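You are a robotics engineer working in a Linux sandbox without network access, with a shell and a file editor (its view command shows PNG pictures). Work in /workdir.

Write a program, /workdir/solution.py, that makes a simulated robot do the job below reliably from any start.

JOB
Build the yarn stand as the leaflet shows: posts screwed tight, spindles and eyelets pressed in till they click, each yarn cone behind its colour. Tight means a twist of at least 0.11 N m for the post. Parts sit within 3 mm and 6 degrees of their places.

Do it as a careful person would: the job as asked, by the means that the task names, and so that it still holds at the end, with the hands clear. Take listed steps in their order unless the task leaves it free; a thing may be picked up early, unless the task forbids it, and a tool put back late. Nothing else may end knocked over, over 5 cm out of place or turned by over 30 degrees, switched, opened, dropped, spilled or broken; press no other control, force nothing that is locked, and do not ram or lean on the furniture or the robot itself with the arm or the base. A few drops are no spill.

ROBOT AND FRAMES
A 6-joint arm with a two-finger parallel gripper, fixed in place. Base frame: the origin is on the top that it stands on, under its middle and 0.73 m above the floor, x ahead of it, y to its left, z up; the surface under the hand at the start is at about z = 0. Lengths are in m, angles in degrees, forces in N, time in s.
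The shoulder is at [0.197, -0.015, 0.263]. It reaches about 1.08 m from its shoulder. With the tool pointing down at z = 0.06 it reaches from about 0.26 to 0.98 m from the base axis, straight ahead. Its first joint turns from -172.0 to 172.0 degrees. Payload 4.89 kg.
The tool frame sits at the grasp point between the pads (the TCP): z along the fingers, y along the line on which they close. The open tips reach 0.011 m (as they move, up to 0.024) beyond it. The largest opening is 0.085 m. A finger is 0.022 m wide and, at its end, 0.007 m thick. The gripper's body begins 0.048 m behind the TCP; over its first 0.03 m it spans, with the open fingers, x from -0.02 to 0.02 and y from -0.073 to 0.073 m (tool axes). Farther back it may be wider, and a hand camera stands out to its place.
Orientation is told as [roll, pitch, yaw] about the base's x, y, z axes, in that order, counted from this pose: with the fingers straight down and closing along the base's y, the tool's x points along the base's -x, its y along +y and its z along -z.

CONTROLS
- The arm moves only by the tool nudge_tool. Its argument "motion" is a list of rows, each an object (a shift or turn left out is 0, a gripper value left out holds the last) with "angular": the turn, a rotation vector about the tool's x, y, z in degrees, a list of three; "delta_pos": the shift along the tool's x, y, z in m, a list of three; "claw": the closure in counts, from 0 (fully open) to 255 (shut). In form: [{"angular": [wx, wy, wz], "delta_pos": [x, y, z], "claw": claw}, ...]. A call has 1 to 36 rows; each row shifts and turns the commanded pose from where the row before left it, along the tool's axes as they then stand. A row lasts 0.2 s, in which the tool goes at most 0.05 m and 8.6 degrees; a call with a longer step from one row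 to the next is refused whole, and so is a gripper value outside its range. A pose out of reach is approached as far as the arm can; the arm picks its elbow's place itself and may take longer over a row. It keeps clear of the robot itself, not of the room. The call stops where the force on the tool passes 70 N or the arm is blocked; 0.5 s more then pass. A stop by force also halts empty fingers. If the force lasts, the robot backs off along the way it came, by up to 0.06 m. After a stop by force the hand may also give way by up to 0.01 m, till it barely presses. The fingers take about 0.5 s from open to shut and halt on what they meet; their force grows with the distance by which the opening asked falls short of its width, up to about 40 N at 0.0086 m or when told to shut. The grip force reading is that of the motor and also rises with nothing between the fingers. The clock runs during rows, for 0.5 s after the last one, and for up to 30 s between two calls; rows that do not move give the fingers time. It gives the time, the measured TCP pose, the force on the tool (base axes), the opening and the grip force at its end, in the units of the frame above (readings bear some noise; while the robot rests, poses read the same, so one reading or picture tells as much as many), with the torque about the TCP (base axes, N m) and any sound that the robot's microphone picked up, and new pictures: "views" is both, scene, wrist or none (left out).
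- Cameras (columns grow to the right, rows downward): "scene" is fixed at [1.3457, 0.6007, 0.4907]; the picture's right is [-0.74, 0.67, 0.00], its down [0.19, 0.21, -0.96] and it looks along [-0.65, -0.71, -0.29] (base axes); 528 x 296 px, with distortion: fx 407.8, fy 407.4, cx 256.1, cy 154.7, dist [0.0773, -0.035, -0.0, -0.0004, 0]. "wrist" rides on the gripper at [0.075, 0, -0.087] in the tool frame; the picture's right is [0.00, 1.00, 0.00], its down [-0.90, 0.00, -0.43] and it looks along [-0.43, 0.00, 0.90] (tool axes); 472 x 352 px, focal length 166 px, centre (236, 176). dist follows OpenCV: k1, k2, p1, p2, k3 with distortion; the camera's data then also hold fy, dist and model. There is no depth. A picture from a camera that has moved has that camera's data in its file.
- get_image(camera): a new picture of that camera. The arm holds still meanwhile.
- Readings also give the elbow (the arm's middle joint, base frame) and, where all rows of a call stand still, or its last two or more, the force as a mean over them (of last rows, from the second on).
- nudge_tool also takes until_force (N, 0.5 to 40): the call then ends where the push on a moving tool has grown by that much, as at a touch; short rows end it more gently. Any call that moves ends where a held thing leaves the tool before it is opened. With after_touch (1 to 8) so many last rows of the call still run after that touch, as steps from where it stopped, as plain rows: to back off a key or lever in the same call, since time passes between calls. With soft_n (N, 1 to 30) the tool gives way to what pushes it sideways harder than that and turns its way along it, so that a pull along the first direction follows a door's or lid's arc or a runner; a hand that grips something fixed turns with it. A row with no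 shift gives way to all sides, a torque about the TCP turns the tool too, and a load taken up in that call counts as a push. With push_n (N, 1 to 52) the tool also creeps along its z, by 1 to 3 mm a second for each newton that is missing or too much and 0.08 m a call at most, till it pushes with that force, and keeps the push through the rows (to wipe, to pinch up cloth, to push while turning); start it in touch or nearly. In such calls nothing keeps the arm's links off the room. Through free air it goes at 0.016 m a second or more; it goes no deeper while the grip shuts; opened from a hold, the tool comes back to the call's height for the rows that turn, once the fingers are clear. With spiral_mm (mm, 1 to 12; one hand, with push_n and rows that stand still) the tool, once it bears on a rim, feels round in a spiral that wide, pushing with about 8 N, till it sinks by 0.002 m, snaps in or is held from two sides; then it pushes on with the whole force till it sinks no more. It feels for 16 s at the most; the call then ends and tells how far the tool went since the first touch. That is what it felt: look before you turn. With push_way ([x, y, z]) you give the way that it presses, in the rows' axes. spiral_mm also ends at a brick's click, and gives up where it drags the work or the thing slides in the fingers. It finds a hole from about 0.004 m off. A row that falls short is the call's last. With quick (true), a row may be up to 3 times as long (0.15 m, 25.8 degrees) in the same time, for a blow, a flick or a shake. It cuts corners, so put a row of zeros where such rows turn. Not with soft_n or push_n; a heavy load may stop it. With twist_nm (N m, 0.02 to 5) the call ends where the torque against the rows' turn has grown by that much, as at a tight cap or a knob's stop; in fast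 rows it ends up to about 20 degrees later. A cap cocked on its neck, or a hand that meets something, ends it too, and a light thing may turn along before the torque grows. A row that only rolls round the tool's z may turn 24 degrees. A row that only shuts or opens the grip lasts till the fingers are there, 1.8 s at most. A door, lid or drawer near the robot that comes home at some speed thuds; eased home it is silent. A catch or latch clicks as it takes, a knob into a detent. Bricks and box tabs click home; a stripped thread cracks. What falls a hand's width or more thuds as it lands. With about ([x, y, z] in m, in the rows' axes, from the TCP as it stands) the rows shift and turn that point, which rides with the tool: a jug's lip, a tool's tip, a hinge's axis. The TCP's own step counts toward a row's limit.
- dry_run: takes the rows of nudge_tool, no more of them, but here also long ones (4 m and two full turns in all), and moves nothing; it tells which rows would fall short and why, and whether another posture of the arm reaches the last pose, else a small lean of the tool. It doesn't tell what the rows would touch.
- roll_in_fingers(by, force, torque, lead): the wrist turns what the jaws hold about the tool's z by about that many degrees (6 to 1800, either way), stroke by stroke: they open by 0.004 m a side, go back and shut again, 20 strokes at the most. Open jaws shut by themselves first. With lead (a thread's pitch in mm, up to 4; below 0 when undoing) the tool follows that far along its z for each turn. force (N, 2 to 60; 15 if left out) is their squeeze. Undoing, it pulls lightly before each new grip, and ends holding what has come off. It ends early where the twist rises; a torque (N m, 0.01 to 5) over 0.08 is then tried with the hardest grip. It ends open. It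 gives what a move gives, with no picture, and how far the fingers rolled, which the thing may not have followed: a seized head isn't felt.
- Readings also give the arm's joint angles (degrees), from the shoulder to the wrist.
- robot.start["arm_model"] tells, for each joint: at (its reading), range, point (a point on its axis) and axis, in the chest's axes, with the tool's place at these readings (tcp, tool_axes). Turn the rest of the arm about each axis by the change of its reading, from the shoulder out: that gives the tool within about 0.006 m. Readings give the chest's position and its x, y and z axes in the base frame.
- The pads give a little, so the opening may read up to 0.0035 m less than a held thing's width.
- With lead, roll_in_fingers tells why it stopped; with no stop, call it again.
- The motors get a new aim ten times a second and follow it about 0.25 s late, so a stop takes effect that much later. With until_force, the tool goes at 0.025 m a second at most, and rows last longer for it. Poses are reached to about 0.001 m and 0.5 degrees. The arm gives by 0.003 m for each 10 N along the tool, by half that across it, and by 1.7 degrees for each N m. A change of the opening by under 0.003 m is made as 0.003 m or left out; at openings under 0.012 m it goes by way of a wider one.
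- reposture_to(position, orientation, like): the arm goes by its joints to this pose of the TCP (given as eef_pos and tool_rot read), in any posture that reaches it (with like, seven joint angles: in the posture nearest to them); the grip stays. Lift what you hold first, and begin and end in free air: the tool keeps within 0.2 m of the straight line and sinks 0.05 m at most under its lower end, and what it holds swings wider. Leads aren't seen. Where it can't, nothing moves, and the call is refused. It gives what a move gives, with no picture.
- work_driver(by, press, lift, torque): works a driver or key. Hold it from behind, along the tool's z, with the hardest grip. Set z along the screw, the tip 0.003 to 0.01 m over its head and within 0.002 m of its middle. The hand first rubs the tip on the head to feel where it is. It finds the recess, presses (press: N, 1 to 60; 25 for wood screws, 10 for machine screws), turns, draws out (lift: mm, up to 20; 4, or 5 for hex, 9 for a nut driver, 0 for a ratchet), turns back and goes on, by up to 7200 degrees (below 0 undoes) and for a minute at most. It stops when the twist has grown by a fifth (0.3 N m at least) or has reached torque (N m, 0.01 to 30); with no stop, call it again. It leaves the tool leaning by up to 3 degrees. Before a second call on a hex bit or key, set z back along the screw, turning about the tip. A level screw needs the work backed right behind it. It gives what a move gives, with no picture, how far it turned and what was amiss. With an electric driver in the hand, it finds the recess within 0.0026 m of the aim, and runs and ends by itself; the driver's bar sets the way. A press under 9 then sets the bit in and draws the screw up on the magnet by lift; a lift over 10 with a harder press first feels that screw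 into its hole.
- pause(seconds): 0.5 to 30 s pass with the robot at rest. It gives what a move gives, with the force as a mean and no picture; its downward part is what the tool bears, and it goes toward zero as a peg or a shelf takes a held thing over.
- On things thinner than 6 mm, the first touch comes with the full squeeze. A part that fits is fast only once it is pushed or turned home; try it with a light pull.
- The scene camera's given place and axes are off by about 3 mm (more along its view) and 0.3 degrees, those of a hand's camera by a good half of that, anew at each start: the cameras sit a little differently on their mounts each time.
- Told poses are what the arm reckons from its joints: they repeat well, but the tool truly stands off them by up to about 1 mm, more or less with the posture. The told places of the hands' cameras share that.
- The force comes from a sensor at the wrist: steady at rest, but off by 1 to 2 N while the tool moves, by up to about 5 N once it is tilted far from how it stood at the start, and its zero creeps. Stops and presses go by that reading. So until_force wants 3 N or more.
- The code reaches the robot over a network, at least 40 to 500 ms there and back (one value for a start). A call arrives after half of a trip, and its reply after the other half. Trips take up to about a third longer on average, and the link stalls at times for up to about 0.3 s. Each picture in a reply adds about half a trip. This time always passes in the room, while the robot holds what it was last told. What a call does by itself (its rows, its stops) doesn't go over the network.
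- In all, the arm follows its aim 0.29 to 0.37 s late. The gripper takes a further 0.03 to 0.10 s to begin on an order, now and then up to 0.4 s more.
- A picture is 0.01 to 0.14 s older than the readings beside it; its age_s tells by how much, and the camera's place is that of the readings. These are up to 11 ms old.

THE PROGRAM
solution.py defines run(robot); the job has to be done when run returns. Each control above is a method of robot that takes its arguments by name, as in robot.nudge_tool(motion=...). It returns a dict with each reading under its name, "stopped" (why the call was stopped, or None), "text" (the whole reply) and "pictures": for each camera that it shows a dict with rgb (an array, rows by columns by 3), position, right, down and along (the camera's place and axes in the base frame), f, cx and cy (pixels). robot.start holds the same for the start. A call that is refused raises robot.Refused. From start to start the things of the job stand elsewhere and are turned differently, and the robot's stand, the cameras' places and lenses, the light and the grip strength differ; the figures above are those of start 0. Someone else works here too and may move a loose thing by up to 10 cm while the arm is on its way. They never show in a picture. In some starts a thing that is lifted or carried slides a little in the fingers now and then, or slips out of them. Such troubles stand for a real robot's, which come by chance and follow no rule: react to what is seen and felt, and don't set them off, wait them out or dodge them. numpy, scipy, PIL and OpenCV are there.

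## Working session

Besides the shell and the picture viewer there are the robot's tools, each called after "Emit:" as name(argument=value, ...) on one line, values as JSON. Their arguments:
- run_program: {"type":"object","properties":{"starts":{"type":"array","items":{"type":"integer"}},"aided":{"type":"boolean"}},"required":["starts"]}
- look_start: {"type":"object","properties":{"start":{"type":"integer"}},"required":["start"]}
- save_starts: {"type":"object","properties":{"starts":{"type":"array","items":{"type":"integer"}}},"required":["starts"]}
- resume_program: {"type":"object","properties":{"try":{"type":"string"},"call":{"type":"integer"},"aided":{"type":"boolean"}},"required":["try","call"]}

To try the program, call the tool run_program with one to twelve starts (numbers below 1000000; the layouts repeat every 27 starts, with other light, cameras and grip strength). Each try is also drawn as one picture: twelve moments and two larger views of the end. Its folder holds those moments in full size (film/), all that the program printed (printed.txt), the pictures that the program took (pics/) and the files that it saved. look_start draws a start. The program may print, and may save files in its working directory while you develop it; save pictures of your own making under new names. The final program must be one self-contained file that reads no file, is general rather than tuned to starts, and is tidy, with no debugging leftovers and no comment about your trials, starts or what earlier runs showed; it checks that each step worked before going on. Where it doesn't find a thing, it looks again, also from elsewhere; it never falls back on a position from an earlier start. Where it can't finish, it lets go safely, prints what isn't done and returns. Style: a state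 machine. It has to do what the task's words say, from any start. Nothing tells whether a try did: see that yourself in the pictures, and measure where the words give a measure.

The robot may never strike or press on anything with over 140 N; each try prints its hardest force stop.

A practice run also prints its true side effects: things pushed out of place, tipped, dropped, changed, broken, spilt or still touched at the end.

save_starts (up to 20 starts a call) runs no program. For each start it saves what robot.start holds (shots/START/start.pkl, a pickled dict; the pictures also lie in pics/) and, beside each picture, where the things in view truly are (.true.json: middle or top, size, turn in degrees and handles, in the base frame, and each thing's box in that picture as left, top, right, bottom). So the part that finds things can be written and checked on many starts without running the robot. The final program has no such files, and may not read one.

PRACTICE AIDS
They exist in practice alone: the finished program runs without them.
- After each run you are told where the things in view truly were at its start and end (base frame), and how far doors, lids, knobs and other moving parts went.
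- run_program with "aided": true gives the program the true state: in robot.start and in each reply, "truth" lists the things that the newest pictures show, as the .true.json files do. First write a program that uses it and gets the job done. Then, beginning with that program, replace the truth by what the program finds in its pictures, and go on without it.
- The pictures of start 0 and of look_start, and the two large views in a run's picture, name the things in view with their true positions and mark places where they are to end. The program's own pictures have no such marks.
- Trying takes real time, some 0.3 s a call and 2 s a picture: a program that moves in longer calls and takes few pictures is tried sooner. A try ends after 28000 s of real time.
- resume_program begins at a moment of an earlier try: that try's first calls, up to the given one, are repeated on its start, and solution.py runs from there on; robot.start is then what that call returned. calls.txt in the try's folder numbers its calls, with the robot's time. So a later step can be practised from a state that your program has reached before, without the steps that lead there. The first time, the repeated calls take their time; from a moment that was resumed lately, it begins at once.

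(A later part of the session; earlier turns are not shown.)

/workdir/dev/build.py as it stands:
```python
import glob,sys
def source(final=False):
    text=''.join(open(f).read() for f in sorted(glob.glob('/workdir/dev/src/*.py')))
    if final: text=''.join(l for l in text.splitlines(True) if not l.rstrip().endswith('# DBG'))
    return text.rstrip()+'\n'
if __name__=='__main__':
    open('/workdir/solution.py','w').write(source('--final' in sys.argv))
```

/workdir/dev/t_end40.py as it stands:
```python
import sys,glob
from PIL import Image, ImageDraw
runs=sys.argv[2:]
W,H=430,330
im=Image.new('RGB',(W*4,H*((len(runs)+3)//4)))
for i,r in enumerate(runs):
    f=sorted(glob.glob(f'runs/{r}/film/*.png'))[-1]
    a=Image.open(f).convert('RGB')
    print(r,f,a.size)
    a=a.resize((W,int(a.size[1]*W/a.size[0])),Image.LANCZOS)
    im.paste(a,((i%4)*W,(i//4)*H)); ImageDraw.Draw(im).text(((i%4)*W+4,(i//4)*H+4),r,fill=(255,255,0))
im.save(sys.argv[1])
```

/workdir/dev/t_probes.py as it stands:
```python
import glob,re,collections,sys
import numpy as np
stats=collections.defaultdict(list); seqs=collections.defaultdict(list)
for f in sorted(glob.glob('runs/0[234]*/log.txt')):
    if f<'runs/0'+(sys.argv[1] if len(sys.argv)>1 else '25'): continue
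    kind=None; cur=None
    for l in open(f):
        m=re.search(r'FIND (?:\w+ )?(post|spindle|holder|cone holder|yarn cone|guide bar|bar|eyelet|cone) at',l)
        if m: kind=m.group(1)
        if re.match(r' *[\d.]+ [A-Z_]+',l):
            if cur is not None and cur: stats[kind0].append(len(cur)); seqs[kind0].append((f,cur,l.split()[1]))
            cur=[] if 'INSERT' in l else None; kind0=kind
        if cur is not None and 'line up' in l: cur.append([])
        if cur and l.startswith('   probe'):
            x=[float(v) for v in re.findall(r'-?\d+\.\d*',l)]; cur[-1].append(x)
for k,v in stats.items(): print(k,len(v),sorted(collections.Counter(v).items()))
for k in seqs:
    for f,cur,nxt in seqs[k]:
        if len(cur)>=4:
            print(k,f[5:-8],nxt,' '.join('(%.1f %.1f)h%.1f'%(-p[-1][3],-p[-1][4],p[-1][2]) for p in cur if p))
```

Emit:
run_program(starts=[134,92,40,67,96,104], aided=true)

```text
start 134: the program ran to its end; ended at 996 s after 631 calls; force stops 0; side effects: none; picture: runs/044_start134/film.png
truly, at the start (base frame, m): cone holder middle [0.538, -0.379, 0.027], turned 80.0 degrees; yarn cone middle [0.98, -0.325, 0.051], turned -101.0 degrees; cone holder middle [0.192, -0.348, 0.019], turned -82.0 degrees; yarn cone middle [0.88, -0.242, 0.051], turned -180.0 degrees; cone holder middle [0.499, -0.026, 0.019], turned 174.0 degrees; yarn cone middle [0.88, -0.342, 0.051], turned -180.0 degrees; cone holder middle [0.181, -0.195, 0.019], turned -19.0 degrees; yarn cone middle [0.965, -0.242, 0.051], turned -180.0 degrees; guide bar middle [0.635, -0.157, 0.015], turned -180.0 degrees; post middle [0.79, -0.387, 0.095], turned -180.0 degrees; post middle [0.72, -0.387, 0.095], turned -180.0 degrees; cone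 spindle middle [0.395, -0.172, 0.057], turned -180.0 degrees; cone spindle middle [0.395, -0.242, 0.057], turned -180.0 degrees; cone spindle middle [0.335, -0.172, 0.057], turned -180.0 degrees; cone spindle middle [0.335, -0.242, 0.057], turned -180.0 degrees; eyelet middle [0.985, -0.16, 0.02], turned -180.0 degrees
truly, at the end (base frame, m): cone holder middle [0.746, -0.28, 0.049], turned 62.0 degrees; yarn cone middle [0.745, -0.28, 0.081], turned -81.0 degrees; cone holder middle [0.676, -0.279, 0.049], turned -30.0 degrees; yarn cone middle [0.675, -0.279, 0.081], turned -170.0 degrees; cone holder middle [0.537, -0.279, 0.049], turned 63.0 degrees; yarn cone middle [0.606, -0.279, 0.081], turned 170.0 degrees; cone holder middle [0.607, -0.279, 0.049], turned 11.0 degrees; yarn cone middle [0.537, -0.28, 0.081], turned 79.0 degrees; guide bar middle [0.642, -0.28, 0.177], turned 180.0 degrees; post middle [0.473, -0.279, 0.105], turned 175.0 degrees; post middle [0.809, -0.28, 0.105], turned -165.0 degrees; eyelet middle [0.537, -0.28, 0.185], turned -180.0 degrees; eyelet middle [0.607, -0.28, 0.185], turned 165.0 degrees; eyelet middle [0.677, -0.28, 0.185], turned 180.0 degrees; eyelet middle [0.747, -0.281, 0.185], turned 179.0 degrees; stand base middle [0.642, -0.267, 0.019], turned 180.0 degrees
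The yarn stand is built.

start 92: the program ran to its end; ended at 923 s after 668 calls; force stops 0; side effects: none; picture: runs/044_start92/film.png
truly, at the start (base frame, m): cone holder middle [0.236, -0.484, 0.019], turned 69.0 degrees; yarn cone middle [0.965, -0.342, 0.051], turned -180.0 degrees; cone holder middle [0.221, -0.39, 0.019], turned 153.0 degrees; yarn cone middle [0.88, -0.242, 0.051], turned -180.0 degrees; cone holder middle [0.52, -0.396, 0.027], turned 120.0 degrees; yarn cone middle [0.88, -0.342, 0.051], turned -180.0 degrees; cone holder middle [0.344, -0.309, 0.027], turned -82.0 degrees; yarn cone middle [0.965, -0.242, 0.051], turned -180.0 degrees; guide bar middle [0.443, -0.106, 0.014], turned -173.0 degrees; post middle [0.79, -0.387, 0.095], turned -180.0 degrees; post middle [0.72, -0.387, 0.095], turned -180.0 degrees; cone spindle middle [0.395, -0.172, 0.057], turned -180.0 degrees; cone spindle middle [0.395, -0.242, 0.057], turned -180.0 degrees; cone spindle middle [0.335, -0.172, 0.057], turned -180.0 degrees; cone spindle middle [0.335, -0.242, 0.057], turned -180.0 degrees; eyelet middle [0.985, -0.16, 0.02], turned -180.0 degrees
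truly, at the end (base frame, m): cone holder middle [0.608, -0.281, 0.049], turned 119.0 degrees; yarn cone middle [0.746, -0.281, 0.081], turned -160.0 degrees; cone holder middle [0.677, -0.281, 0.049], turned -156.0 degrees; yarn cone middle [0.676, -0.281, 0.081], turned -170.0 degrees; cone holder middle [0.747, -0.281, 0.049], turned 119.0 degrees; yarn cone middle [0.607, -0.282, 0.081], turned 170.0 degrees; cone holder middle [0.538, -0.281, 0.049], turned -63.0 degrees; yarn cone middle [0.539, -0.282, 0.081], turned 80.0 degrees; guide bar middle [0.643, -0.281, 0.177], turned -180.0 degrees; post middle [0.475, -0.281, 0.105], turned 178.0 degrees; post middle [0.811, -0.28, 0.105], turned -162.0 degrees; eyelet middle [0.538, -0.282, 0.185], turned -180.0 degrees; eyelet middle [0.608, -0.281, 0.185], turned -180.0 degrees; eyelet middle [0.678, -0.281, 0.185], turned -180.0 degrees; eyelet middle [0.748, -0.281, 0.185], turned 180.0 degrees; stand base middle [0.643, -0.269, 0.019], turned -180.0 degrees
The yarn stand is built.

start 40: the program ran to its end; ended at 905 s after 621 calls; force stops 0; side effects: none; picture: runs/044_start40/film.png
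truly, at the start (base frame, m): cone holder middle [0.244, -0.559, 0.019], turned 150.0 degrees; yarn cone middle [0.865, -0.392, 0.051], turned -180.0 degrees; cone holder middle [0.309, -0.434, 0.027], turned 172.0 degrees; yarn cone middle [0.78, -0.292, 0.051], turned -180.0 degrees; cone holder middle [0.384, -0.424, 0.027], turned -130.0 degrees; yarn cone middle [0.78, -0.392, 0.051], turned -180.0 degrees; cone holder middle [0.128, -0.261, 0.019], turned -54.0 degrees; yarn cone middle [0.865, -0.292, 0.051], turned -180.0 degrees; guide bar middle [0.535, -0.207, 0.015], turned -180.0 degrees; post middle [0.69, -0.437, 0.095], turned -180.0 degrees; post middle [0.62, -0.437, 0.095], turned -180.0 degrees; cone spindle middle [0.295, -0.222, 0.057], turned -180.0 degrees; cone spindle middle [0.295, -0.292, 0.057], turned -180.0 degrees; cone spindle middle [0.235, -0.222, 0.057], turned -180.0 degrees; cone spindle middle [0.235, -0.292, 0.057], turned -180.0 degrees; eyelet middle [0.885, -0.21, 0.02], turned -180.0 degrees
truly, at the end (base frame, m): cone holder middle [0.577, -0.329, 0.049], turned -166.0 degrees; yarn cone middle [0.647, -0.33, 0.081], turned -136.0 degrees; cone holder middle [0.438, -0.329, 0.049], turned -164.0 degrees; yarn cone middle [0.575, -0.329, 0.081], turned -170.0 degrees; cone holder middle [0.647, -0.33, 0.049], turned -126.0 degrees; yarn cone middle [0.508, -0.33, 0.081], turned 111.0 degrees; cone holder middle [0.507, -0.329, 0.049], turned -10.0 degrees; yarn cone middle [0.437, -0.329, 0.081], turned 120.0 degrees; guide bar middle [0.542, -0.33, 0.177], turned -180.0 degrees; post middle [0.374, -0.33, 0.105], turned 165.0 degrees; post middle [0.71, -0.329, 0.105], turned -168.0 degrees; eyelet middle [0.437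, -0.33, 0.185], turned 151.0 degrees; eyelet middle [0.507, -0.33, 0.185], turned -179.0 degrees; eyelet middle [0.577, -0.33, 0.185], turned -180.0 degrees; eyelet middle [0.647, -0.329, 0.185], turned -180.0 degrees; stand base middle [0.542, -0.318, 0.019], turned -180.0 degrees
The yarn stand is built.

start 67: the program ran to its end; ended at 1117 s after 720 calls; force stops 0; side effects: none; picture: runs/044_start67/film.png
truly, at the start (base frame, m): cone holder middle [0.244, -0.559, 0.019], turned 150.0 degrees; yarn cone middle [0.865, -0.392, 0.051], turned -180.0 degrees; cone holder middle [0.309, -0.434, 0.027], turned 172.0 degrees; yarn cone middle [0.78, -0.292, 0.051], turned -180.0 degrees; cone holder middle [0.384, -0.424, 0.027], turned -130.0 degrees; yarn cone middle [0.78, -0.392, 0.051], turned -180.0 degrees; cone holder middle [0.128, -0.261, 0.019], turned -54.0 degrees; yarn cone middle [0.865, -0.292, 0.051], turned -180.0 degrees; guide bar middle [0.535, -0.207, 0.015], turned -180.0 degrees; post middle [0.69, -0.437, 0.095], turned -180.0 degrees; post middle [0.62, -0.437, 0.095], turned -180.0 degrees; cone spindle middle [0.295, -0.222, 0.057], turned -180.0 degrees; cone spindle middle [0.295, -0.292, 0.057], turned -180.0 degrees; cone spindle middle [0.235, -0.222, 0.057], turned -180.0 degrees; cone spindle middle [0.235, -0.292, 0.057], turned -180.0 degrees; eyelet middle [0.885, -0.21, 0.02], turned -180.0 degrees
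truly, at the end (base frame, m): cone holder middle [0.576, -0.329, 0.049], turned 161.0 degrees; yarn cone middle [0.646, -0.33, 0.081], turned 70.0 degrees; cone holder middle [0.436, -0.33, 0.049], turned 106.0 degrees; yarn cone middle [0.577, -0.328, 0.081], turned 150.0 degrees; cone holder middle [0.645, -0.33, 0.049], turned -141.0 degrees; yarn cone middle [0.508, -0.329, 0.081], turned 142.0 degrees; cone holder middle [0.506, -0.33, 0.049], turned -2.0 degrees; yarn cone middle [0.437, -0.331, 0.081], turned 108.0 degrees; guide bar middle [0.541, -0.33, 0.177], turned -180.0 degrees; post middle [0.373, -0.33, 0.105], turned 169.0 degrees; post middle [0.709, -0.329, 0.105], turned -162.0 degrees; eyelet middle [0.436, -0.331, 0.185], turned 156.0 degrees; eyelet middle [0.506, -0.33, 0.185], turned -165.0 degrees; eyelet middle [0.576, -0.33, 0.185], turned 180.0 degrees; eyelet middle [0.646, -0.33, 0.185], turned -180.0 degrees; stand base middle [0.541, -0.318, 0.019], turned -180.0 degrees
The yarn stand is built.

start 96: the program ran to its end; ended at 871 s after 654 calls; force stops 0; side effects: none; picture: runs/044_start96/film.png
truly, at the start (base frame, m): cone holder middle [0.376, -0.539, 0.019], turned -95.0 degrees; yarn cone middle [0.965, -0.342, 0.051], turned -180.0 degrees; cone holder middle [0.212, -0.452, 0.019], turned 116.0 degrees; yarn cone middle [0.88, -0.242, 0.051], turned -180.0 degrees; cone holder middle [0.231, -0.347, 0.019], turned 160.0 degrees; yarn cone middle [0.88, -0.342, 0.051], turned -180.0 degrees; cone holder middle [0.562, -0.399, 0.027], turned -114.0 degrees; yarn cone middle [0.965, -0.242, 0.051], turned -180.0 degrees; guide bar middle [0.635, -0.157, 0.015], turned -180.0 degrees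; post middle [0.79, -0.387, 0.095], turned -180.0 degrees; post middle [0.72, -0.387, 0.095], turned -180.0 degrees; cone spindle middle [0.395, -0.172, 0.057], turned -180.0 degrees; cone spindle middle [0.395, -0.242, 0.057], turned -180.0 degrees; cone spindle middle [0.335, -0.172, 0.057], turned -180.0 degrees; cone spindle middle [0.335, -0.242, 0.057], turned -180.0 degrees; eyelet middle [0.985, -0.16, 0.02], turned -180.0 degrees
truly, at the end (base frame, m): cone holder middle [0.535, -0.279, 0.049], turned 129.0 degrees; yarn cone middle [0.745, -0.279, 0.081], turned -180.0 degrees; cone holder middle [0.606, -0.279, 0.049], turned 166.0 degrees; yarn cone middle [0.675, -0.279, 0.081], turned -170.0 degrees; cone holder middle [0.675, -0.279, 0.049], turned -140.0 degrees; yarn cone middle [0.606, -0.279, 0.081], turned 170.0 degrees; cone holder middle [0.746, -0.279, 0.049], turned -105.0 degrees; yarn cone middle [0.535, -0.279, 0.081], turned -40.0 degrees; guide bar middle [0.641, -0.28, 0.177], turned -180.0 degrees; post middle [0.472, -0.28, 0.105], turned 173.0 degrees; post middle [0.808, -0.279, 0.105], turned -163.0 degrees; eyelet middle [0.536, -0.28, 0.185], turned -180.0 degrees; eyelet middle [0.606, -0.28, 0.185], turned -180.0 degrees; eyelet middle [0.676, -0.28, 0.185], turned -180.0 degrees; eyelet middle [0.746, -0.28, 0.185], turned -180.0 degrees; stand base middle [0.64, -0.267, 0.019], turned -180.0 degrees
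The yarn stand is built.

start 104: the program ran to its end; ended at 1045 s after 773 calls; force stops 0; side effects: none; picture: runs/044_start104/film.png
truly, at the start (base frame, m): cone holder middle [0.23, -0.561, 0.019], turned -29.0 degrees; yarn cone middle [0.815, -0.392, 0.051], turned -180.0 degrees; cone holder middle [0.396, -0.43, 0.027], turned -124.0 degrees; yarn cone middle [0.73, -0.292, 0.051], turned -180.0 degrees; cone holder middle [0.169, -0.421, 0.027], turned -80.0 degrees; yarn cone middle [0.73, -0.392, 0.051], turned -180.0 degrees; cone holder middle [0.213, -0.643, 0.019], turned -171.0 degrees; yarn cone middle [0.815, -0.292, 0.051], turned -180.0 degrees; guide bar middle [0.485, -0.207, 0.015], turned -180.0 degrees; post middle [0.64, -0.437, 0.095], turned -180.0 degrees; post middle [0.57, -0.437, 0.095], turned -180.0 degrees; cone spindle middle [0.245, -0.222, 0.057], turned -180.0 degrees; cone spindle middle [0.245, -0.292, 0.057], turned -180.0 degrees; cone spindle middle [0.185, -0.222, 0.057], turned -180.0 degrees; cone spindle middle [0.185, -0.292, 0.057], turned -180.0 degrees; eyelet middle [0.835, -0.21, 0.02], turned -180.0 degrees
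truly, at the end (base frame, m): cone holder middle [0.526, -0.33, 0.049], turned 10.0 degrees; yarn cone middle [0.597, -0.33, 0.081], turned 80.0 degrees; cone holder middle [0.596, -0.331, 0.049], turned -153.0 degrees; yarn cone middle [0.527, -0.33, 0.081], turned 150.0 degrees; cone holder middle [0.386, -0.331, 0.049], turned -40.0 degrees; yarn cone middle [0.457, -0.331, 0.081], turned 170.0 degrees; cone holder middle [0.456, -0.331, 0.049], turned 161.0 degrees; yarn cone middle [0.386, -0.33, 0.081], turned 106.0 degrees; guide bar middle [0.49, -0.331, 0.177], turned -180.0 degrees; post middle [0.323, -0.331, 0.105], turned 168.0 degrees; post middle [0.659, -0.331, 0.105], turned -163.0 degrees; eyelet middle [0.385, -0.331, 0.185], turned 157.0 degrees; eyelet middle [0.455, -0.331, 0.185], turned -179.0 degrees; eyelet middle [0.525, -0.331, 0.185], turned -180.0 degrees; eyelet middle [0.595, -0.331, 0.185], turned -180.0 degrees; stand base middle [0.491, -0.319, 0.019], turned -180.0 degrees
The yarn stand is built.
```

```bash
cd /workdir && sed -i "s/^MODES = .*/MODES = {}  # DBG/" dev/src/z_debug.py && cp dev/final_040.py solution.py && python dev/t_probes.py 44 | cut -c1-400; grep -h "TROUBLE\|ERROR" runs/044_*/log.txt
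```

```text
post 12 [(1, 12)]
spindle 24 [(1, 23), (2, 1)]
holder 24 [(1, 24)]
yarn cone 24 [(1, 24)]
bar 6 [(1, 6)]
eyelet 24 [(1, 10), (2, 6), (3, 1), (4, 3), (5, 4)]
eyelet 044_start104 PRESS (0.2 0.3)h7.9 (0.2 0.3)h7.9 (1.7 -0.3)h9.4 (0.4 0.3)h8.5 (-0.5 0.7)h1.9
eyelet 044_start104 PRESS (0.6 0.3)h8.0 (0.4 0.0)h8.7 (1.1 -0.3)h8.9 (0.7 0.1)h2.3
eyelet 044_start67 PRESS (-0.1 0.5)h8.0 (0.3 0.1)h8.0 (0.5 -0.9)h9.0 (0.2 -0.1)h8.2 (-0.2 0.5)h1.7
eyelet 044_start67 PRESS (0.3 0.4)h7.8 (-0.2 -0.9)h9.1 (0.7 0.4)h7.9 (0.3 0.6)h1.8
eyelet 044_start67 PRESS (-0.4 -0.0)h8.4 (-0.4 -0.2)h8.4 (1.1 -0.7)h9.6 (-0.1 -0.4)h8.9 (-0.9 1.3)h2.1
eyelet 044_start92 PRESS (0.5 -0.3)h8.0 (0.4 -0.2)h8.2 (0.8 0.2)h8.4 (0.8 -0.2)h8.5 (-0.7 0.7)h1.6
eyelet 044_start96 PRESS (0.3 -0.1)h8.2 (-0.3 -0.7)h9.0 (1.0 -0.3)h8.7 (-0.0 0.1)h2.1
   TROUBLE the yarn cone slipped out of the fingers
```

```bash
cd /workdir && python dev/build.py --final && grep -n "DBG\|debug\|note(\|mode(\|truth\|pickle\|open(" solution.py; python dev/lint.py | grep -E "UNDEF|long|globals"; python dev/build.py --final; cp solution.py dev/final_045.py; cp -r dev/src dev/src_045; diff dev/final_040.py solution.py; grep -n "print(" solution.py
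```

```text
unused globals ['run']
long lines []
1531a1532,1542
> def middle_of_chamfer(touches):
>     """Where a hole is likeliest, from where a pin came to rest: the nearer to its middle, the lower.
> 
>     The touches and the result count from the middle as the pictures show it.
>     """
>     places = lattice((-0.0035, -0.0035, 0), (0.0035, 0.0035, 0), 0.0001)
>     depths = touches[:, 2] - 0.85 * np.minimum(cdist(places, touches * [1, 1, 0]), 0.0024)
>     misfit = len(touches) * depths.var(axis=1) / 0.0002 ** 2 + (places ** 2).sum(axis=1) / 0.001 ** 2
>     return places[np.argmin(misfit)]
> 
> 
1996,1998c2007,2009
< PROBES = [np.zeros(3)] * 2 + [turn(Z, start + a) @ (radius * X)
<                               for radius, start in ((0.0011, 0), (0.0019, 30), (0.0022, 0), (0.0032, 30))
<                               for a in (0, 180, 60, 240, 120, 300)]
---
> PROBES = [np.zeros(3)] + [turn(Z, start + a) @ (radius * X)
>                           for radius, start in ((0.0011, 0), (0.0019, 60), (0.0022, 0), (0.0032, 60), (0.0032, 0))
>                           for a in (0, 120, 240)]
2419,2420c2430,2431
<         """Sets the part into its hole or onto its pin, trying round about if it lands on the rim."""
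<         arm, how = self.arm, self.how
---
>         """Sets the part into its hole or onto its pin; by turns round about and where the touches point to."""
>         arm, how, touches = self.arm, self.how, []
2422c2433,2434
<         for offset in PROBES:
---
>         for count in range(2 * len(PROBES)):
>             offset = middle_of_chamfer(np.array(touches)) if count % 2 else PROBES[count // 2]
2436a2449
>             touches.append(arm.pose(self.grip.p) - self.seat().p)
2437a2451
>             arm.ease_aim(0.5)
2080:                print(f'Beginning again on the {self.step}: {trouble}.')
2659:            print('The yarn stand is built.')
2661:            print(f'Stopped, because {self.trouble}. Not done:')
2663:                print(f'  {step}')
2665:            print(doubt)
```

Emit:
run_program(starts=[135,136,137,141,142,143,146,147,149,150,151,153])

```text
start 135: the program ran to its end; ended at 894 s after 672 calls; force stops 0; side effects: none; picture: runs/045_start135/film.png
truly, at the start (base frame, m): cone holder middle [0.254, -0.407, 0.027], turned -146.0 degrees; yarn cone middle [0.865, -0.392, 0.051], turned -180.0 degrees; cone holder middle [0.058, -0.396, 0.019], turned 51.0 degrees; yarn cone middle [0.78, -0.292, 0.051], turned -180.0 degrees; cone holder middle [0.259, -0.544, 0.019], turned 170.0 degrees; yarn cone middle [0.78, -0.392, 0.051], turned -180.0 degrees; cone holder middle [0.176, -0.277, 0.027], turned 94.0 degrees; yarn cone middle [0.865, -0.292, 0.051], turned -180.0 degrees; guide bar middle [0.535, -0.207, 0.015], turned -180.0 degrees; post middle [0.69, -0.437, 0.095], turned -180.0 degrees; post middle [0.62, -0.437, 0.095], turned -180.0 degrees; cone spindle middle [0.295, -0.222, 0.057],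 turned -180.0 degrees; cone spindle middle [0.295, -0.292, 0.057], turned -180.0 degrees; cone spindle middle [0.235, -0.222, 0.057], turned -180.0 degrees; cone spindle middle [0.235, -0.292, 0.057], turned -180.0 degrees; eyelet middle [0.885, -0.21, 0.02], turned -180.0 degrees
truly, at the end (base frame, m): cone holder middle [0.644, -0.331, 0.049], turned -134.0 degrees; yarn cone middle [0.643, -0.331, 0.081], turned -169.0 degrees; cone holder middle [0.504, -0.333, 0.049], turned 88.0 degrees; yarn cone middle [0.573, -0.332, 0.081], turned -170.0 degrees; cone holder middle [0.435, -0.334, 0.049], turned 40.0 degrees; yarn cone middle [0.503, -0.332, 0.081], turned 171.0 degrees; cone holder middle [0.574, -0.332, 0.049], turned 146.0 degrees; yarn cone middle [0.434, -0.333, 0.081], turned 121.0 degrees; guide bar middle [0.54, -0.333, 0.177], turned -179.0 degrees; post middle [0.372, -0.334, 0.105], turned 168.0 degrees; post middle [0.708, -0.331, 0.105], turned -161.0 degrees; eyelet middle [0.435, -0.334, 0.185], turned 159.0 degrees; eyelet middle [0.505, -0.333, 0.185], turned -179.0 degrees; eyelet middle [0.575, -0.333, 0.185], turned -179.0 degrees; eyelet middle [0.645, -0.332, 0.185], turned -179.0 degrees; stand base middle [0.54, -0.32, 0.019], turned -179.0 degrees
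The yarn stand is built.

start 136: the program ran to its end; ended at 1084 s after 703 calls; force stops 0; side effects: none; picture: runs/045_start136/film.png
truly, at the start (base frame, m): cone holder middle [0.398, -0.115, 0.027], turned 112.0 degrees; yarn cone middle [0.965, -0.342, 0.051], turned -180.0 degrees; cone holder middle [0.227, -0.378, 0.019], turned -134.0 degrees; yarn cone middle [0.88, -0.242, 0.051], turned -180.0 degrees; cone holder middle [0.312, -0.532, 0.019], turned 88.0 degrees; yarn cone middle [0.88, -0.342, 0.051], turned -180.0 degrees; cone holder middle [0.33, -0.328, 0.027], turned -109.0 degrees; yarn cone middle [0.965, -0.242, 0.051], turned -180.0 degrees; guide bar middle [0.635, -0.157, 0.015], turned -180.0 degrees; post middle [0.79, -0.387, 0.095], turned -180.0 degrees; post middle [0.72, -0.387, 0.095], turned -180.0 degrees; cone spindle middle [0.395, -0.172, 0.057], turned -180.0 degrees; cone spindle middle [0.395, -0.242, 0.057], turned -180.0 degrees; cone spindle middle [0.335, -0.172, 0.057], turned -180.0 degrees; cone spindle middle [0.335, -0.242, 0.057], turned -180.0 degrees; eyelet middle [0.985, -0.16, 0.02], turned -180.0 degrees
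truly, at the end (base frame, m): cone holder middle [0.746, -0.281, 0.049], turned 70.0 degrees; yarn cone middle [0.744, -0.281, 0.081], turned -160.0 degrees; cone holder middle [0.607, -0.281, 0.049], turned -98.0 degrees; yarn cone middle [0.675, -0.28, 0.081], turned -170.0 degrees; cone holder middle [0.676, -0.281, 0.049], turned 143.0 degrees; yarn cone middle [0.605, -0.281, 0.081], turned 170.0 degrees; yarn cone middle [0.537, -0.28, 0.081], turned 80.0 degrees; guide bar middle [0.641, -0.281, 0.177], turned -180.0 degrees; post middle [0.473, -0.281, 0.105], turned 179.0 degrees; post middle [0.809, -0.281, 0.105], turned -162.0 degrees; eyelet middle [0.536, -0.281, 0.185], turned -180.0 degrees; eyelet middle [0.606, -0.281, 0.185], turned -180.0 degrees; eyelet middle [0.676, -0.281, 0.185], turned 180.0 degrees; eyelet middle [0.746, -0.281, 0.185], turned -180.0 degrees; stand base middle [0.641, -0.269, 0.019], turned 180.0 degrees; parts board middle [0.64, -0.272, 0.011], turned -180.0 degrees
The yarn stand is built.

start 137: the program ran to its end; ended at 1149 s after 661 calls; force stops 0; side effects: none; picture: runs/045_start137/film.png
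truly, at the start (base frame, m): cone holder middle [0.44, -0.047, 0.019], turned -45.0 degrees; yarn cone middle [0.915, -0.392, 0.051], turned -180.0 degrees; cone holder middle [0.478, -0.422, 0.027], turned 127.0 degrees; yarn cone middle [0.83, -0.292, 0.051], turned -180.0 degrees; cone holder middle [0.317, -0.343, 0.027], turned 173.0 degrees; yarn cone middle [0.83, -0.392, 0.051], turned -180.0 degrees; cone holder middle [0.344, -0.444, 0.027], turned -25.0 degrees; yarn cone middle [0.915, -0.292, 0.051], turned -180.0 degrees; guide bar middle [0.585, -0.207, 0.015], turned -180.0 degrees; post middle [0.74, -0.437, 0.095], turned -180.0 degrees; post middle [0.67, -0.437, 0.095], turned -180.0 degrees; cone spindle middle [0.345, -0.222, 0.057], turned -180.0 degrees; cone spindle middle [0.345, -0.292, 0.057], turned -180.0 degrees; cone spindle middle [0.285, -0.222, 0.057], turned -180.0 degrees; cone spindle middle [0.285, -0.292, 0.057], turned -180.0 degrees; eyelet middle [0.935, -0.21, 0.02], turned -180.0 degrees
truly, at the end (base frame, m): cone holder middle [0.557, -0.332, 0.049], turned -65.0 degrees; yarn cone middle [0.695, -0.33, 0.081], turned -180.0 degrees; cone holder middle [0.696, -0.33, 0.049], turned 82.0 degrees; yarn cone middle [0.625, -0.331, 0.081], turned -170.0 degrees; cone holder middle [0.627, -0.331, 0.049], turned -163.0 degrees; yarn cone middle [0.556, -0.331, 0.081], turned 170.0 degrees; cone holder middle [0.487, -0.332, 0.049], turned 46.0 degrees; yarn cone middle [0.487, -0.331, 0.081], turned 120.0 degrees; guide bar middle [0.592, -0.332, 0.177], turned -180.0 degrees; post middle [0.424, -0.332, 0.105], turned 167.0 degrees; post middle [0.76, -0.33, 0.105], turned -163.0 degrees; eyelet middle [0.487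, -0.332, 0.185], turned 157.0 degrees; eyelet middle [0.557, -0.332, 0.185], turned -180.0 degrees; eyelet middle [0.627, -0.331, 0.185], turned -179.0 degrees; eyelet middle [0.697, -0.331, 0.185], turned -179.0 degrees; stand base middle [0.592, -0.319, 0.019], turned -180.0 degrees
The yarn stand is built.

start 141: the program ran to its end; ended at 1100 s after 662 calls; force stops 0; side effects: none; picture: runs/045_start141/film.png
truly, at the start (base frame, m): cone holder middle [0.452, -0.429, 0.027], turned 125.0 degrees; yarn cone middle [0.915, -0.392, 0.051], turned 180.0 degrees; cone holder middle [0.4, -0.155, 0.026], turned 6.0 degrees; yarn cone middle [0.83, -0.292, 0.051], turned 180.0 degrees; cone holder middle [0.168, -0.396, 0.019], turned -16.0 degrees; yarn cone middle [0.83, -0.392, 0.051], turned 180.0 degrees; cone holder middle [0.224, -0.281, 0.027], turned 21.0 degrees; yarn cone middle [0.915, -0.292, 0.051], turned 180.0 degrees; guide bar middle [0.706, -0.153, 0.012], turned 0.0 degrees; post middle [0.74, -0.437, 0.095], turned 180.0 degrees; post middle [0.67, -0.437, 0.095], turned 180.0 degrees; cone spindle middle [0.345, -0.222, 0.057], turned 180.0 degrees; cone spindle middle [0.345, -0.292, 0.057], turned 180.0 degrees; cone spindle middle [0.285, -0.222, 0.057], turned 180.0 degrees; cone spindle middle [0.285, -0.292, 0.057], turned 180.0 degrees; eyelet middle [0.935, -0.21, 0.02], turned 180.0 degrees
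truly, at the end (base frame, m): cone holder middle [0.697, -0.33, 0.049], turned 116.0 degrees; yarn cone middle [0.697, -0.33, 0.081], turned -180.0 degrees; cone holder middle [0.488, -0.331, 0.049], turned -92.0 degrees; yarn cone middle [0.625, -0.331, 0.081], turned -170.0 degrees; cone holder middle [0.558, -0.331, 0.049], turned 19.0 degrees; yarn cone middle [0.556, -0.332, 0.081], turned 170.0 degrees; cone holder middle [0.627, -0.331, 0.049], turned 62.0 degrees; yarn cone middle [0.487, -0.331, 0.081], turned 120.0 degrees; guide bar middle [0.592, -0.332, 0.177], turned 0.0 degrees; post middle [0.424, -0.332, 0.105], turned 168.0 degrees; post middle [0.76, -0.33, 0.105], turned -163.0 degrees; eyelet middle [0.487, -0.332, 0.185], turned 159.0 degrees; eyelet middle [0.557, -0.332, 0.185], turned -180.0 degrees; eyelet middle [0.627, -0.331, 0.185], turned -180.0 degrees; eyelet middle [0.697, -0.331, 0.185], turned -179.0 degrees; stand base middle [0.592, -0.319, 0.019], turned -180.0 degrees
The yarn stand is built.

start 142: the program ran to its end; ended at 931 s after 624 calls; force stops 0; side effects: none; picture: runs/045_start142/film.png
truly, at the start (base frame, m): cone holder middle [0.449, -0.078, 0.019], turned 11.0 degrees; yarn cone middle [0.915, -0.342, 0.051], turned 180.0 degrees; cone holder middle [0.236, -0.261, 0.027], turned 120.0 degrees; yarn cone middle [0.83, -0.242, 0.051], turned 180.0 degrees; cone holder middle [0.285, -0.444, 0.024], turned 154.0 degrees; yarn cone middle [0.83, -0.342, 0.051], turned 180.0 degrees; cone holder middle [0.154, -0.293, 0.019], turned -177.0 degrees; yarn cone middle [0.915, -0.242, 0.051], turned 180.0 degrees; guide bar middle [0.585, -0.157, 0.015], turned 180.0 degrees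; post middle [0.74, -0.387, 0.095], turned 180.0 degrees; post middle [0.67, -0.387, 0.095], turned 180.0 degrees; cone spindle middle [0.345, -0.172, 0.057], turned 180.0 degrees; cone spindle middle [0.345, -0.242, 0.057], turned 180.0 degrees; cone spindle middle [0.285, -0.172, 0.057], turned 180.0 degrees; cone spindle middle [0.285, -0.242, 0.057], turned 180.0 degrees; eyelet middle [0.935, -0.16, 0.02], turned 180.0 degrees
truly, at the end (base frame, m): cone holder middle [0.696, -0.281, 0.049], turned -28.0 degrees; yarn cone middle [0.696, -0.28, 0.081], turned -130.0 degrees; cone holder middle [0.627, -0.28, 0.049], turned 154.0 degrees; yarn cone middle [0.627, -0.28, 0.081], turned 150.0 degrees; cone holder middle [0.486, -0.28, 0.049], turned 83.0 degrees; yarn cone middle [0.558, -0.281, 0.081], turned 170.0 degrees; cone holder middle [0.557, -0.28, 0.049], turned -128.0 degrees; yarn cone middle [0.488, -0.28, 0.081], turned -150.0 degrees; guide bar middle [0.592, -0.281, 0.177], turned 180.0 degrees; post middle [0.423, -0.28, 0.105], turned 179.0 degrees; post middle [0.759, -0.281, 0.105], turned -161.0 degrees; eyelet middle [0.487, -0.281, 0.185], turned 158.0 degrees; eyelet middle [0.557, -0.281, 0.185], turned 180.0 degrees; eyelet middle [0.627, -0.281, 0.185], turned -180.0 degrees; eyelet middle [0.697, -0.281, 0.185], turned -180.0 degrees; stand base middle [0.591, -0.268, 0.019], turned 180.0 degrees
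The yarn stand is built.

start 143: the program ran to its end; ended at 894 s after 679 calls; force stops 0; side effects: none; picture: runs/045_start143/film.png
truly, at the start (base frame, m): cone holder middle [0.409, -0.437, 0.027], turned 19.0 degrees; yarn cone middle [0.915, -0.392, 0.051], turned -180.0 degrees; cone holder middle [0.391, -0.082, 0.019], turned -99.0 degrees; yarn cone middle [0.83, -0.292, 0.051], turned -180.0 degrees; cone holder middle [0.327, -0.535, 0.019], turned -81.0 degrees; yarn cone middle [0.83, -0.392, 0.051], turned -180.0 degrees; cone holder middle [0.502, -0.438, 0.027], turned 47.0 degrees; yarn cone middle [0.915, -0.292, 0.051], turned -180.0 degrees; guide bar middle [0.633, -0.044, 0.007], turned -171.0 degrees; post middle [0.74, -0.437, 0.095], turned -180.0 degrees; post middle [0.67, -0.437, 0.095], turned -180.0 degrees; cone spindle middle [0.345, -0.222, 0.057], turned -180.0 degrees; cone spindle middle [0.345, -0.292, 0.057], turned -180.0 degrees; cone spindle middle [0.285, -0.222, 0.057], turned -180.0 degrees; cone spindle middle [0.285, -0.292, 0.057], turned -180.0 degrees; eyelet middle [0.935, -0.21, 0.02], turned -180.0 degrees
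truly, at the end (base frame, m): cone holder middle [0.485, -0.331, 0.049], turned 19.0 degrees; yarn cone middle [0.695, -0.327, 0.081], turned -177.0 degrees; cone holder middle [0.625, -0.329, 0.049], turned -98.0 degrees; yarn cone middle [0.624, -0.329, 0.081], turned -170.0 degrees; cone holder middle [0.555, -0.33, 0.049], turned -34.0 degrees; yarn cone middle [0.554, -0.33, 0.081], turned 171.0 degrees; cone holder middle [0.695, -0.329, 0.049], turned 37.0 degrees; yarn cone middle [0.484, -0.33, 0.081], turned 115.0 degrees; guide bar middle [0.59, -0.329, 0.177], turned -180.0 degrees; post middle [0.422, -0.331, 0.105], turned 168.0 degrees; post middle [0.758, -0.328, 0.105], turned -163.0 degrees; eyelet middle [0.485, -0.33, 0.185], turned 160.0 degrees; eyelet middle [0.555, -0.33, 0.185], turned -159.0 degrees; eyelet middle [0.625, -0.329, 0.185], turned -179.0 degrees; eyelet middle [0.695, -0.329, 0.185], turned -179.0 degrees; stand base middle [0.59, -0.318, 0.019], turned -180.0 degrees
The yarn stand is built.

start 146: the program ran to its end; ended at 1041 s after 737 calls; force stops 0; side effects: none; picture: runs/045_start146/film.png
truly, at the start (base frame, m): cone holder middle [0.236, -0.484, 0.019], turned 69.0 degrees; yarn cone middle [0.965, -0.342, 0.051], turned -180.0 degrees; cone holder middle [0.221, -0.39, 0.019], turned 153.0 degrees; yarn cone middle [0.88, -0.242, 0.051], turned -180.0 degrees; cone holder middle [0.52, -0.396, 0.027], turned 120.0 degrees; yarn cone middle [0.88, -0.342, 0.051], turned -180.0 degrees; cone holder middle [0.344, -0.309, 0.027], turned -82.0 degrees; yarn cone middle [0.965, -0.242, 0.051], turned -180.0 degrees; guide bar middle [0.443, -0.106, 0.014], turned -173.0 degrees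; post middle [0.79, -0.387, 0.095], turned -180.0 degrees; post middle [0.72, -0.387, 0.095], turned -180.0 degrees; cone spindle middle [0.395, -0.172, 0.057], turned -180.0 degrees; cone spindle middle [0.395, -0.242, 0.057], turned -180.0 degrees; cone spindle middle [0.335, -0.172, 0.057], turned -180.0 degrees; cone spindle middle [0.335, -0.242, 0.057], turned -180.0 degrees; eyelet middle [0.985, -0.16, 0.02], turned -180.0 degrees
truly, at the end (base frame, m): cone holder middle [0.607, -0.281, 0.049], turned 118.0 degrees; yarn cone middle [0.746, -0.28, 0.081], turned 180.0 degrees; cone holder middle [0.676, -0.28, 0.049], turned -157.0 degrees; yarn cone middle [0.677, -0.28, 0.081], turned -171.0 degrees; cone holder middle [0.746, -0.281, 0.049], turned 119.0 degrees; yarn cone middle [0.608, -0.28, 0.081], turned 170.0 degrees; cone holder middle [0.537, -0.281, 0.049], turned -147.0 degrees; yarn cone middle [0.537, -0.281, 0.081], turned -40.0 degrees; guide bar middle [0.642, -0.281, 0.177], turned -180.0 degrees; post middle [0.473, -0.281, 0.105], turned 172.0 degrees; post middle [0.809, -0.281, 0.105], turned -167.0 degrees; eyelet middle [0.537, -0.281, 0.185], turned 160.0 degrees; eyelet middle [0.607, -0.281, 0.185], turned -179.0 degrees; eyelet middle [0.677, -0.281, 0.185], turned 180.0 degrees; eyelet middle [0.747, -0.281, 0.185], turned -179.0 degrees; stand base middle [0.641, -0.269, 0.019], turned 180.0 degrees
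Beginning again on the cone holder at -105 mm from the middle of the base: the cone holder slipped out of the fingers.
The yarn stand is built.

start 147: the program ran to its end; ended at 1047 s after 658 calls; force stops 0; side effects: none; picture: runs/045_start147/film.png
truly, at the start (base frame, m): cone holder middle [0.274, -0.497, 0.024], turned -122.0 degrees; yarn cone middle [0.915, -0.392, 0.051], turned 180.0 degrees; cone holder middle [0.204, -0.416, 0.024], turned 63.0 degrees; yarn cone middle [0.83, -0.292, 0.051], turned 180.0 degrees; cone holder middle [0.51, -0.452, 0.027], turned 4.0 degrees; yarn cone middle [0.83, -0.392, 0.051], turned 180.0 degrees; cone holder middle [0.365, -0.448, 0.027], turned 136.0 degrees; yarn cone middle [0.915, -0.292, 0.051], turned 180.0 degrees; guide bar middle [0.585, -0.207, 0.015], turned 180.0 degrees; post middle [0.74, -0.437, 0.095], turned 180.0 degrees; post middle [0.67, -0.437, 0.095], turned 180.0 degrees; cone spindle middle [0.345, -0.222, 0.057], turned 180.0 degrees; cone spindle middle [0.345, -0.292, 0.057], turned 180.0 degrees; cone spindle middle [0.285, -0.222, 0.057], turned 180.0 degrees; cone spindle middle [0.285, -0.292, 0.057], turned 180.0 degrees; eyelet middle [0.935, -0.21, 0.02], turned -180.0 degrees
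truly, at the end (base frame, m): cone holder middle [0.626, -0.33, 0.049], turned -126.0 degrees; yarn cone middle [0.695, -0.329, 0.081], turned 180.0 degrees; cone holder middle [0.557, -0.33, 0.049], turned 122.0 degrees; yarn cone middle [0.624, -0.33, 0.081], turned -170.0 degrees; cone holder middle [0.696, -0.33, 0.049], turned 28.0 degrees; yarn cone middle [0.556, -0.33, 0.081], turned 172.0 degrees; cone holder middle [0.486, -0.329, 0.049], turned 155.0 degrees; yarn cone middle [0.485, -0.328, 0.081], turned 120.0 degrees; guide bar middle [0.592, -0.33, 0.177], turned 180.0 degrees; post middle [0.423, -0.329, 0.105], turned 166.0 degrees; post middle [0.759, -0.33, 0.105], turned -162.0 degrees; eyelet middle [0.487, -0.33, 0.185], turned 159.0 degrees; eyelet middle [0.557, -0.33, 0.185], turned 180.0 degrees; eyelet middle [0.627, -0.33, 0.185], turned 180.0 degrees; eyelet middle [0.697, -0.33, 0.185], turned 180.0 degrees; stand base middle [0.591, -0.318, 0.019], turned 180.0 degrees
The yarn stand is built.

start 149: the program ran to its end; ended at 847 s after 630 calls; force stops 0; side effects: none; picture: runs/045_start149/film.png
truly, at the start (base frame, m): cone holder middle [0.312, -0.319, 0.027], turned 11.0 degrees; yarn cone middle [0.965, -0.342, 0.051], turned -180.0 degrees; cone holder middle [0.188, -0.38, 0.019], turned 171.0 degrees; yarn cone middle [0.88, -0.242, 0.051], turned -180.0 degrees; cone holder middle [0.339, -0.492, 0.019], turned -3.0 degrees; yarn cone middle [0.88, -0.342, 0.051], turned -180.0 degrees; cone holder middle [0.379, -0.125, 0.027], turned 165.0 degrees; yarn cone middle [0.965, -0.242, 0.051], turned -180.0 degrees; guide bar middle [0.635, -0.157, 0.015], turned -180.0 degrees; post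 middle [0.79, -0.387, 0.095], turned -180.0 degrees; post middle [0.72, -0.387, 0.095], turned -180.0 degrees; cone spindle middle [0.395, -0.172, 0.057], turned -180.0 degrees; cone spindle middle [0.395, -0.242, 0.057], turned -180.0 degrees; cone spindle middle [0.335, -0.172, 0.057], turned -180.0 degrees; cone spindle middle [0.335, -0.242, 0.057], turned -180.0 degrees; eyelet middle [0.985, -0.16, 0.02], turned -180.0 degrees
truly, at the end (base frame, m): yarn cone middle [0.746, -0.278, 0.081], turned 75.0 degrees; yarn cone middle [0.676, -0.282, 0.081], turned -155.0 degrees; yarn cone middle [0.604, -0.28, 0.081], turned 170.0 degrees; cone holder middle [0.745, -0.279, 0.049], turned -177.0 degrees; yarn cone middle [0.536, -0.28, 0.081], turned 80.0 degrees; guide bar middle [0.64, -0.281, 0.177], turned -180.0 degrees; post middle [0.472, -0.28, 0.105], turned 176.0 degrees; post middle [0.808, -0.28, 0.105], turned -162.0 degrees; eyelet middle [0.535, -0.281, 0.185], turned -180.0 degrees; eyelet middle [0.605, -0.281, 0.185], turned -180.0 degrees; eyelet middle [0.675, -0.28, 0.185], turned -180.0 degrees; eyelet middle [0.745, -0.28, 0.185], turned -180.0 degrees; stand base middle [0.64, -0.268, 0.019], turned -180.0 degrees; parts board middle [0.64, -0.272, 0.011], turned -180.0 degrees; stand leaflet middle [0.64, -0.539, 0.133], turned 180.0 degrees
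The yarn stand is built.

start 150: the program ran to its end; ended at 1007 s after 711 calls; force stops 0; side effects: none; picture: runs/045_start150/film.png
truly, at the start (base frame, m): cone holder middle [0.376, -0.539, 0.019], turned -95.0 degrees; yarn cone middle [0.965, -0.342, 0.051], turned -180.0 degrees; cone holder middle [0.212, -0.452, 0.019], turned 116.0 degrees; yarn cone middle [0.88, -0.242, 0.051], turned -180.0 degrees; cone holder middle [0.231, -0.347, 0.019], turned 160.0 degrees; yarn cone middle [0.88, -0.342, 0.051], turned -180.0 degrees; cone holder middle [0.562, -0.399, 0.027], turned -114.0 degrees; yarn cone middle [0.965, -0.242, 0.051], turned -180.0 degrees; guide bar middle [0.635, -0.157, 0.015], turned -180.0 degrees; post middle [0.79, -0.387, 0.095], turned -180.0 degrees; post middle [0.72, -0.387, 0.095], turned -180.0 degrees; cone spindle middle [0.395, -0.172, 0.057], turned -180.0 degrees; cone spindle middle [0.395, -0.242, 0.057], turned -180.0 degrees; cone spindle middle [0.335, -0.172, 0.057], turned -180.0 degrees; cone spindle middle [0.335, -0.242, 0.057], turned -180.0 degrees; eyelet middle [0.985, -0.16, 0.02], turned -180.0 degrees
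truly, at the end (base frame, m): cone holder middle [0.536, -0.279, 0.049], turned 133.0 degrees; yarn cone middle [0.745, -0.279, 0.081], turned 179.0 degrees; cone holder middle [0.606, -0.279, 0.049], turned 167.0 degrees; yarn cone middle [0.677, -0.278, 0.081], turned 160.0 degrees; cone holder middle [0.676, -0.279, 0.049], turned -140.0 degrees; yarn cone middle [0.606, -0.28, 0.081], turned 170.0 degrees; cone holder middle [0.746, -0.28, 0.049], turned -102.0 degrees; yarn cone middle [0.536, -0.279, 0.081], turned -40.0 degrees; guide bar middle [0.64, -0.28, 0.177], turned -180.0 degrees; post middle [0.473, -0.28, 0.105], turned 163.0 degrees; post middle [0.809, -0.279, 0.105], turned -163.0 degrees; eyelet middle [0.535, -0.28, 0.185], turned -179.0 degrees; eyelet middle [0.605, -0.28, 0.185], turned -180.0 degrees; eyelet middle [0.675, -0.28, 0.185], turned -180.0 degrees; eyelet middle [0.745, -0.28, 0.185], turned -180.0 degrees; stand base middle [0.641, -0.268, 0.019], turned -180.0 degrees
The yarn stand is built.

start 151: the program ran to its end; ended at 1018 s after 656 calls; force stops 0; side effects: none; picture: runs/045_start151/film.png
truly, at the start (base frame, m): cone holder middle [0.374, -0.538, 0.019], turned 69.0 degrees; yarn cone middle [0.965, -0.342, 0.051], turned -180.0 degrees; cone holder middle [0.196, -0.162, 0.019], turned 98.0 degrees; yarn cone middle [0.88, -0.242, 0.051], turned -180.0 degrees; cone holder middle [0.366, -0.379, 0.027], turned 31.0 degrees; yarn cone middle [0.88, -0.342, 0.051], turned -180.0 degrees; cone holder middle [0.247, -0.359, 0.019], turned -84.0 degrees; yarn cone middle [0.965, -0.242, 0.051], turned -180.0 degrees; guide bar middle [0.635, -0.157, 0.015], turned -180.0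 degrees; post middle [0.79, -0.387, 0.095], turned -180.0 degrees; post middle [0.72, -0.387, 0.095], turned -180.0 degrees; cone spindle middle [0.395, -0.172, 0.057], turned -180.0 degrees; cone spindle middle [0.395, -0.242, 0.057], turned -180.0 degrees; cone spindle middle [0.335, -0.172, 0.057], turned -180.0 degrees; cone spindle middle [0.335, -0.242, 0.057], turned -180.0 degrees; eyelet middle [0.985, -0.16, 0.02], turned -180.0 degrees
truly, at the end (base frame, m): cone holder middle [0.537, -0.282, 0.049], turned -61.0 degrees; yarn cone middle [0.748, -0.28, 0.081], turned 149.0 degrees; cone holder middle [0.607, -0.282, 0.049], turned 137.0 degrees; yarn cone middle [0.676, -0.281, 0.081], turned -68.0 degrees; cone holder middle [0.747, -0.282, 0.049], turned 80.0 degrees; yarn cone middle [0.605, -0.282, 0.081], turned 171.0 degrees; cone holder middle [0.677, -0.281, 0.049], turned -21.0 degrees; yarn cone middle [0.537, -0.283, 0.081], turned 80.0 degrees; guide bar middle [0.642, -0.282, 0.177], turned -180.0 degrees; post middle [0.474, -0.282, 0.105], turned 180.0 degrees; post middle [0.81, -0.281, 0.105], turned -164.0 degrees; eyelet middle [0.537, -0.282, 0.185], turned 180.0 degrees; eyelet middle [0.607, -0.282, 0.185], turned -180.0 degrees; eyelet middle [0.677, -0.282, 0.185], turned -180.0 degrees; eyelet middle [0.747, -0.282, 0.185], turned -180.0 degrees; stand base middle [0.642, -0.269, 0.019], turned -180.0 degrees
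The yarn stand is built.

start 153: the program ran to its end; ended at 1042 s after 777 calls; force stops 0; side effects: none; picture: runs/045_start153/film.png
truly, at the start (base frame, m): cone holder middle [0.481, -0.411, 0.027], turned -167.0 degrees; yarn cone middle [0.965, -0.392, 0.051], turned -180.0 degrees; cone holder middle [0.478, -0.082, 0.019], turned -5.0 degrees; yarn cone middle [0.88, -0.292, 0.051], turned -180.0 degrees; cone holder middle [0.383, -0.35, 0.027], turned -128.0 degrees; yarn cone middle [0.88, -0.392, 0.051], turned -180.0 degrees; cone holder middle [0.277, -0.304, 0.027], turned 157.0 degrees; yarn cone middle [0.965, -0.292, 0.051], turned -180.0 degrees; guide bar middle [0.635, -0.207, 0.015], turned -180.0 degrees; post middle [0.79, -0.437, 0.095], turned -180.0 degrees; post middle [0.72, -0.437, 0.095], turned -180.0 degrees; cone spindle middle [0.395, -0.222, 0.057], turned -180.0 degrees; cone spindle middle [0.395, -0.292, 0.057], turned -180.0 degrees; cone spindle middle [0.335, -0.222, 0.057], turned -180.0 degrees; cone spindle middle [0.335, -0.292, 0.057], turned -180.0 degrees; eyelet middle [0.985, -0.21, 0.02], turned -180.0 degrees
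truly, at the end (base frame, m): cone holder middle [0.747, -0.33, 0.049], turned 144.0 degrees; yarn cone middle [0.746, -0.33, 0.081], turned 170.0 degrees; cone holder middle [0.676, -0.33, 0.049], turned -33.0 degrees; yarn cone middle [0.674, -0.33, 0.081], turned -169.0 degrees; yarn cone middle [0.605, -0.33, 0.081], turned 171.0 degrees; yarn cone middle [0.538, -0.33, 0.081], turned 64.0 degrees; guide bar middle [0.641, -0.331, 0.177], turned -180.0 degrees; post middle [0.473, -0.331, 0.105], turned 179.0 degrees; post middle [0.809, -0.33, 0.105], turned -162.0 degrees; eyelet middle [0.536, -0.331, 0.185], turned -179.0 degrees; eyelet middle [0.606, -0.331, 0.185], turned -179.0 degrees; eyelet middle [0.676, -0.33, 0.185], turned -180.0 degrees; eyelet middle [0.746, -0.33, 0.185], turned -180.0 degrees; stand base middle [0.641, -0.319, 0.019], turned -180.0 degrees; parts board middle [0.641, -0.322, 0.011], turned -180.0 degrees; stand leaflet middle [0.64, -0.589, 0.133], turned 180.0 degrees
Beginning again on the red yarn cone at +35 mm from the middle of the base: the yarn cone slipped out of the fingers.
The yarn stand is built.
```

```bash
cd /workdir && cmp solution.py dev/final_045.py && echo same && wc -l solution.py && python dev/t_end40.py dev/end45.png 045_start135 045_start136 045_start137 045_start141 045_start142 045_start143 045_start146 045_start147 045_start149 045_start150 045_start151 045_start153; ls -la dev/end45.png
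```

```text
same
2672 solution.py
045_start135 runs/045_start135/film/11_894s.png (640, 400)
045_start136 runs/045_start136/film/11_1084s.png (640, 400)
045_start137 runs/045_start137/film/11_1149s.png (640, 400)
045_start141 runs/045_start141/film/11_1100s.png (640, 400)
045_start142 runs/045_start142/film/11_931s.png (640, 400)
045_start143 runs/045_start143/film/11_894s.png (640, 400)
045_start146 runs/045_start146/film/11_1041s.png (640, 400)
045_start147 runs/045_start147/film/11_1047s.png (640, 400)
045_start149 runs/045_start149/film/11_847s.png (640, 400)
045_start150 runs/045_start150/film/11_1007s.png (640, 400)
045_start151 runs/045_start151/film/11_1018s.png (640, 400)
045_start153 runs/045_start153/film/11_1042s.png (640, 400)
-rw-r--r-- 1 agent agent 1485198 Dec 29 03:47 dev/end45.png
```

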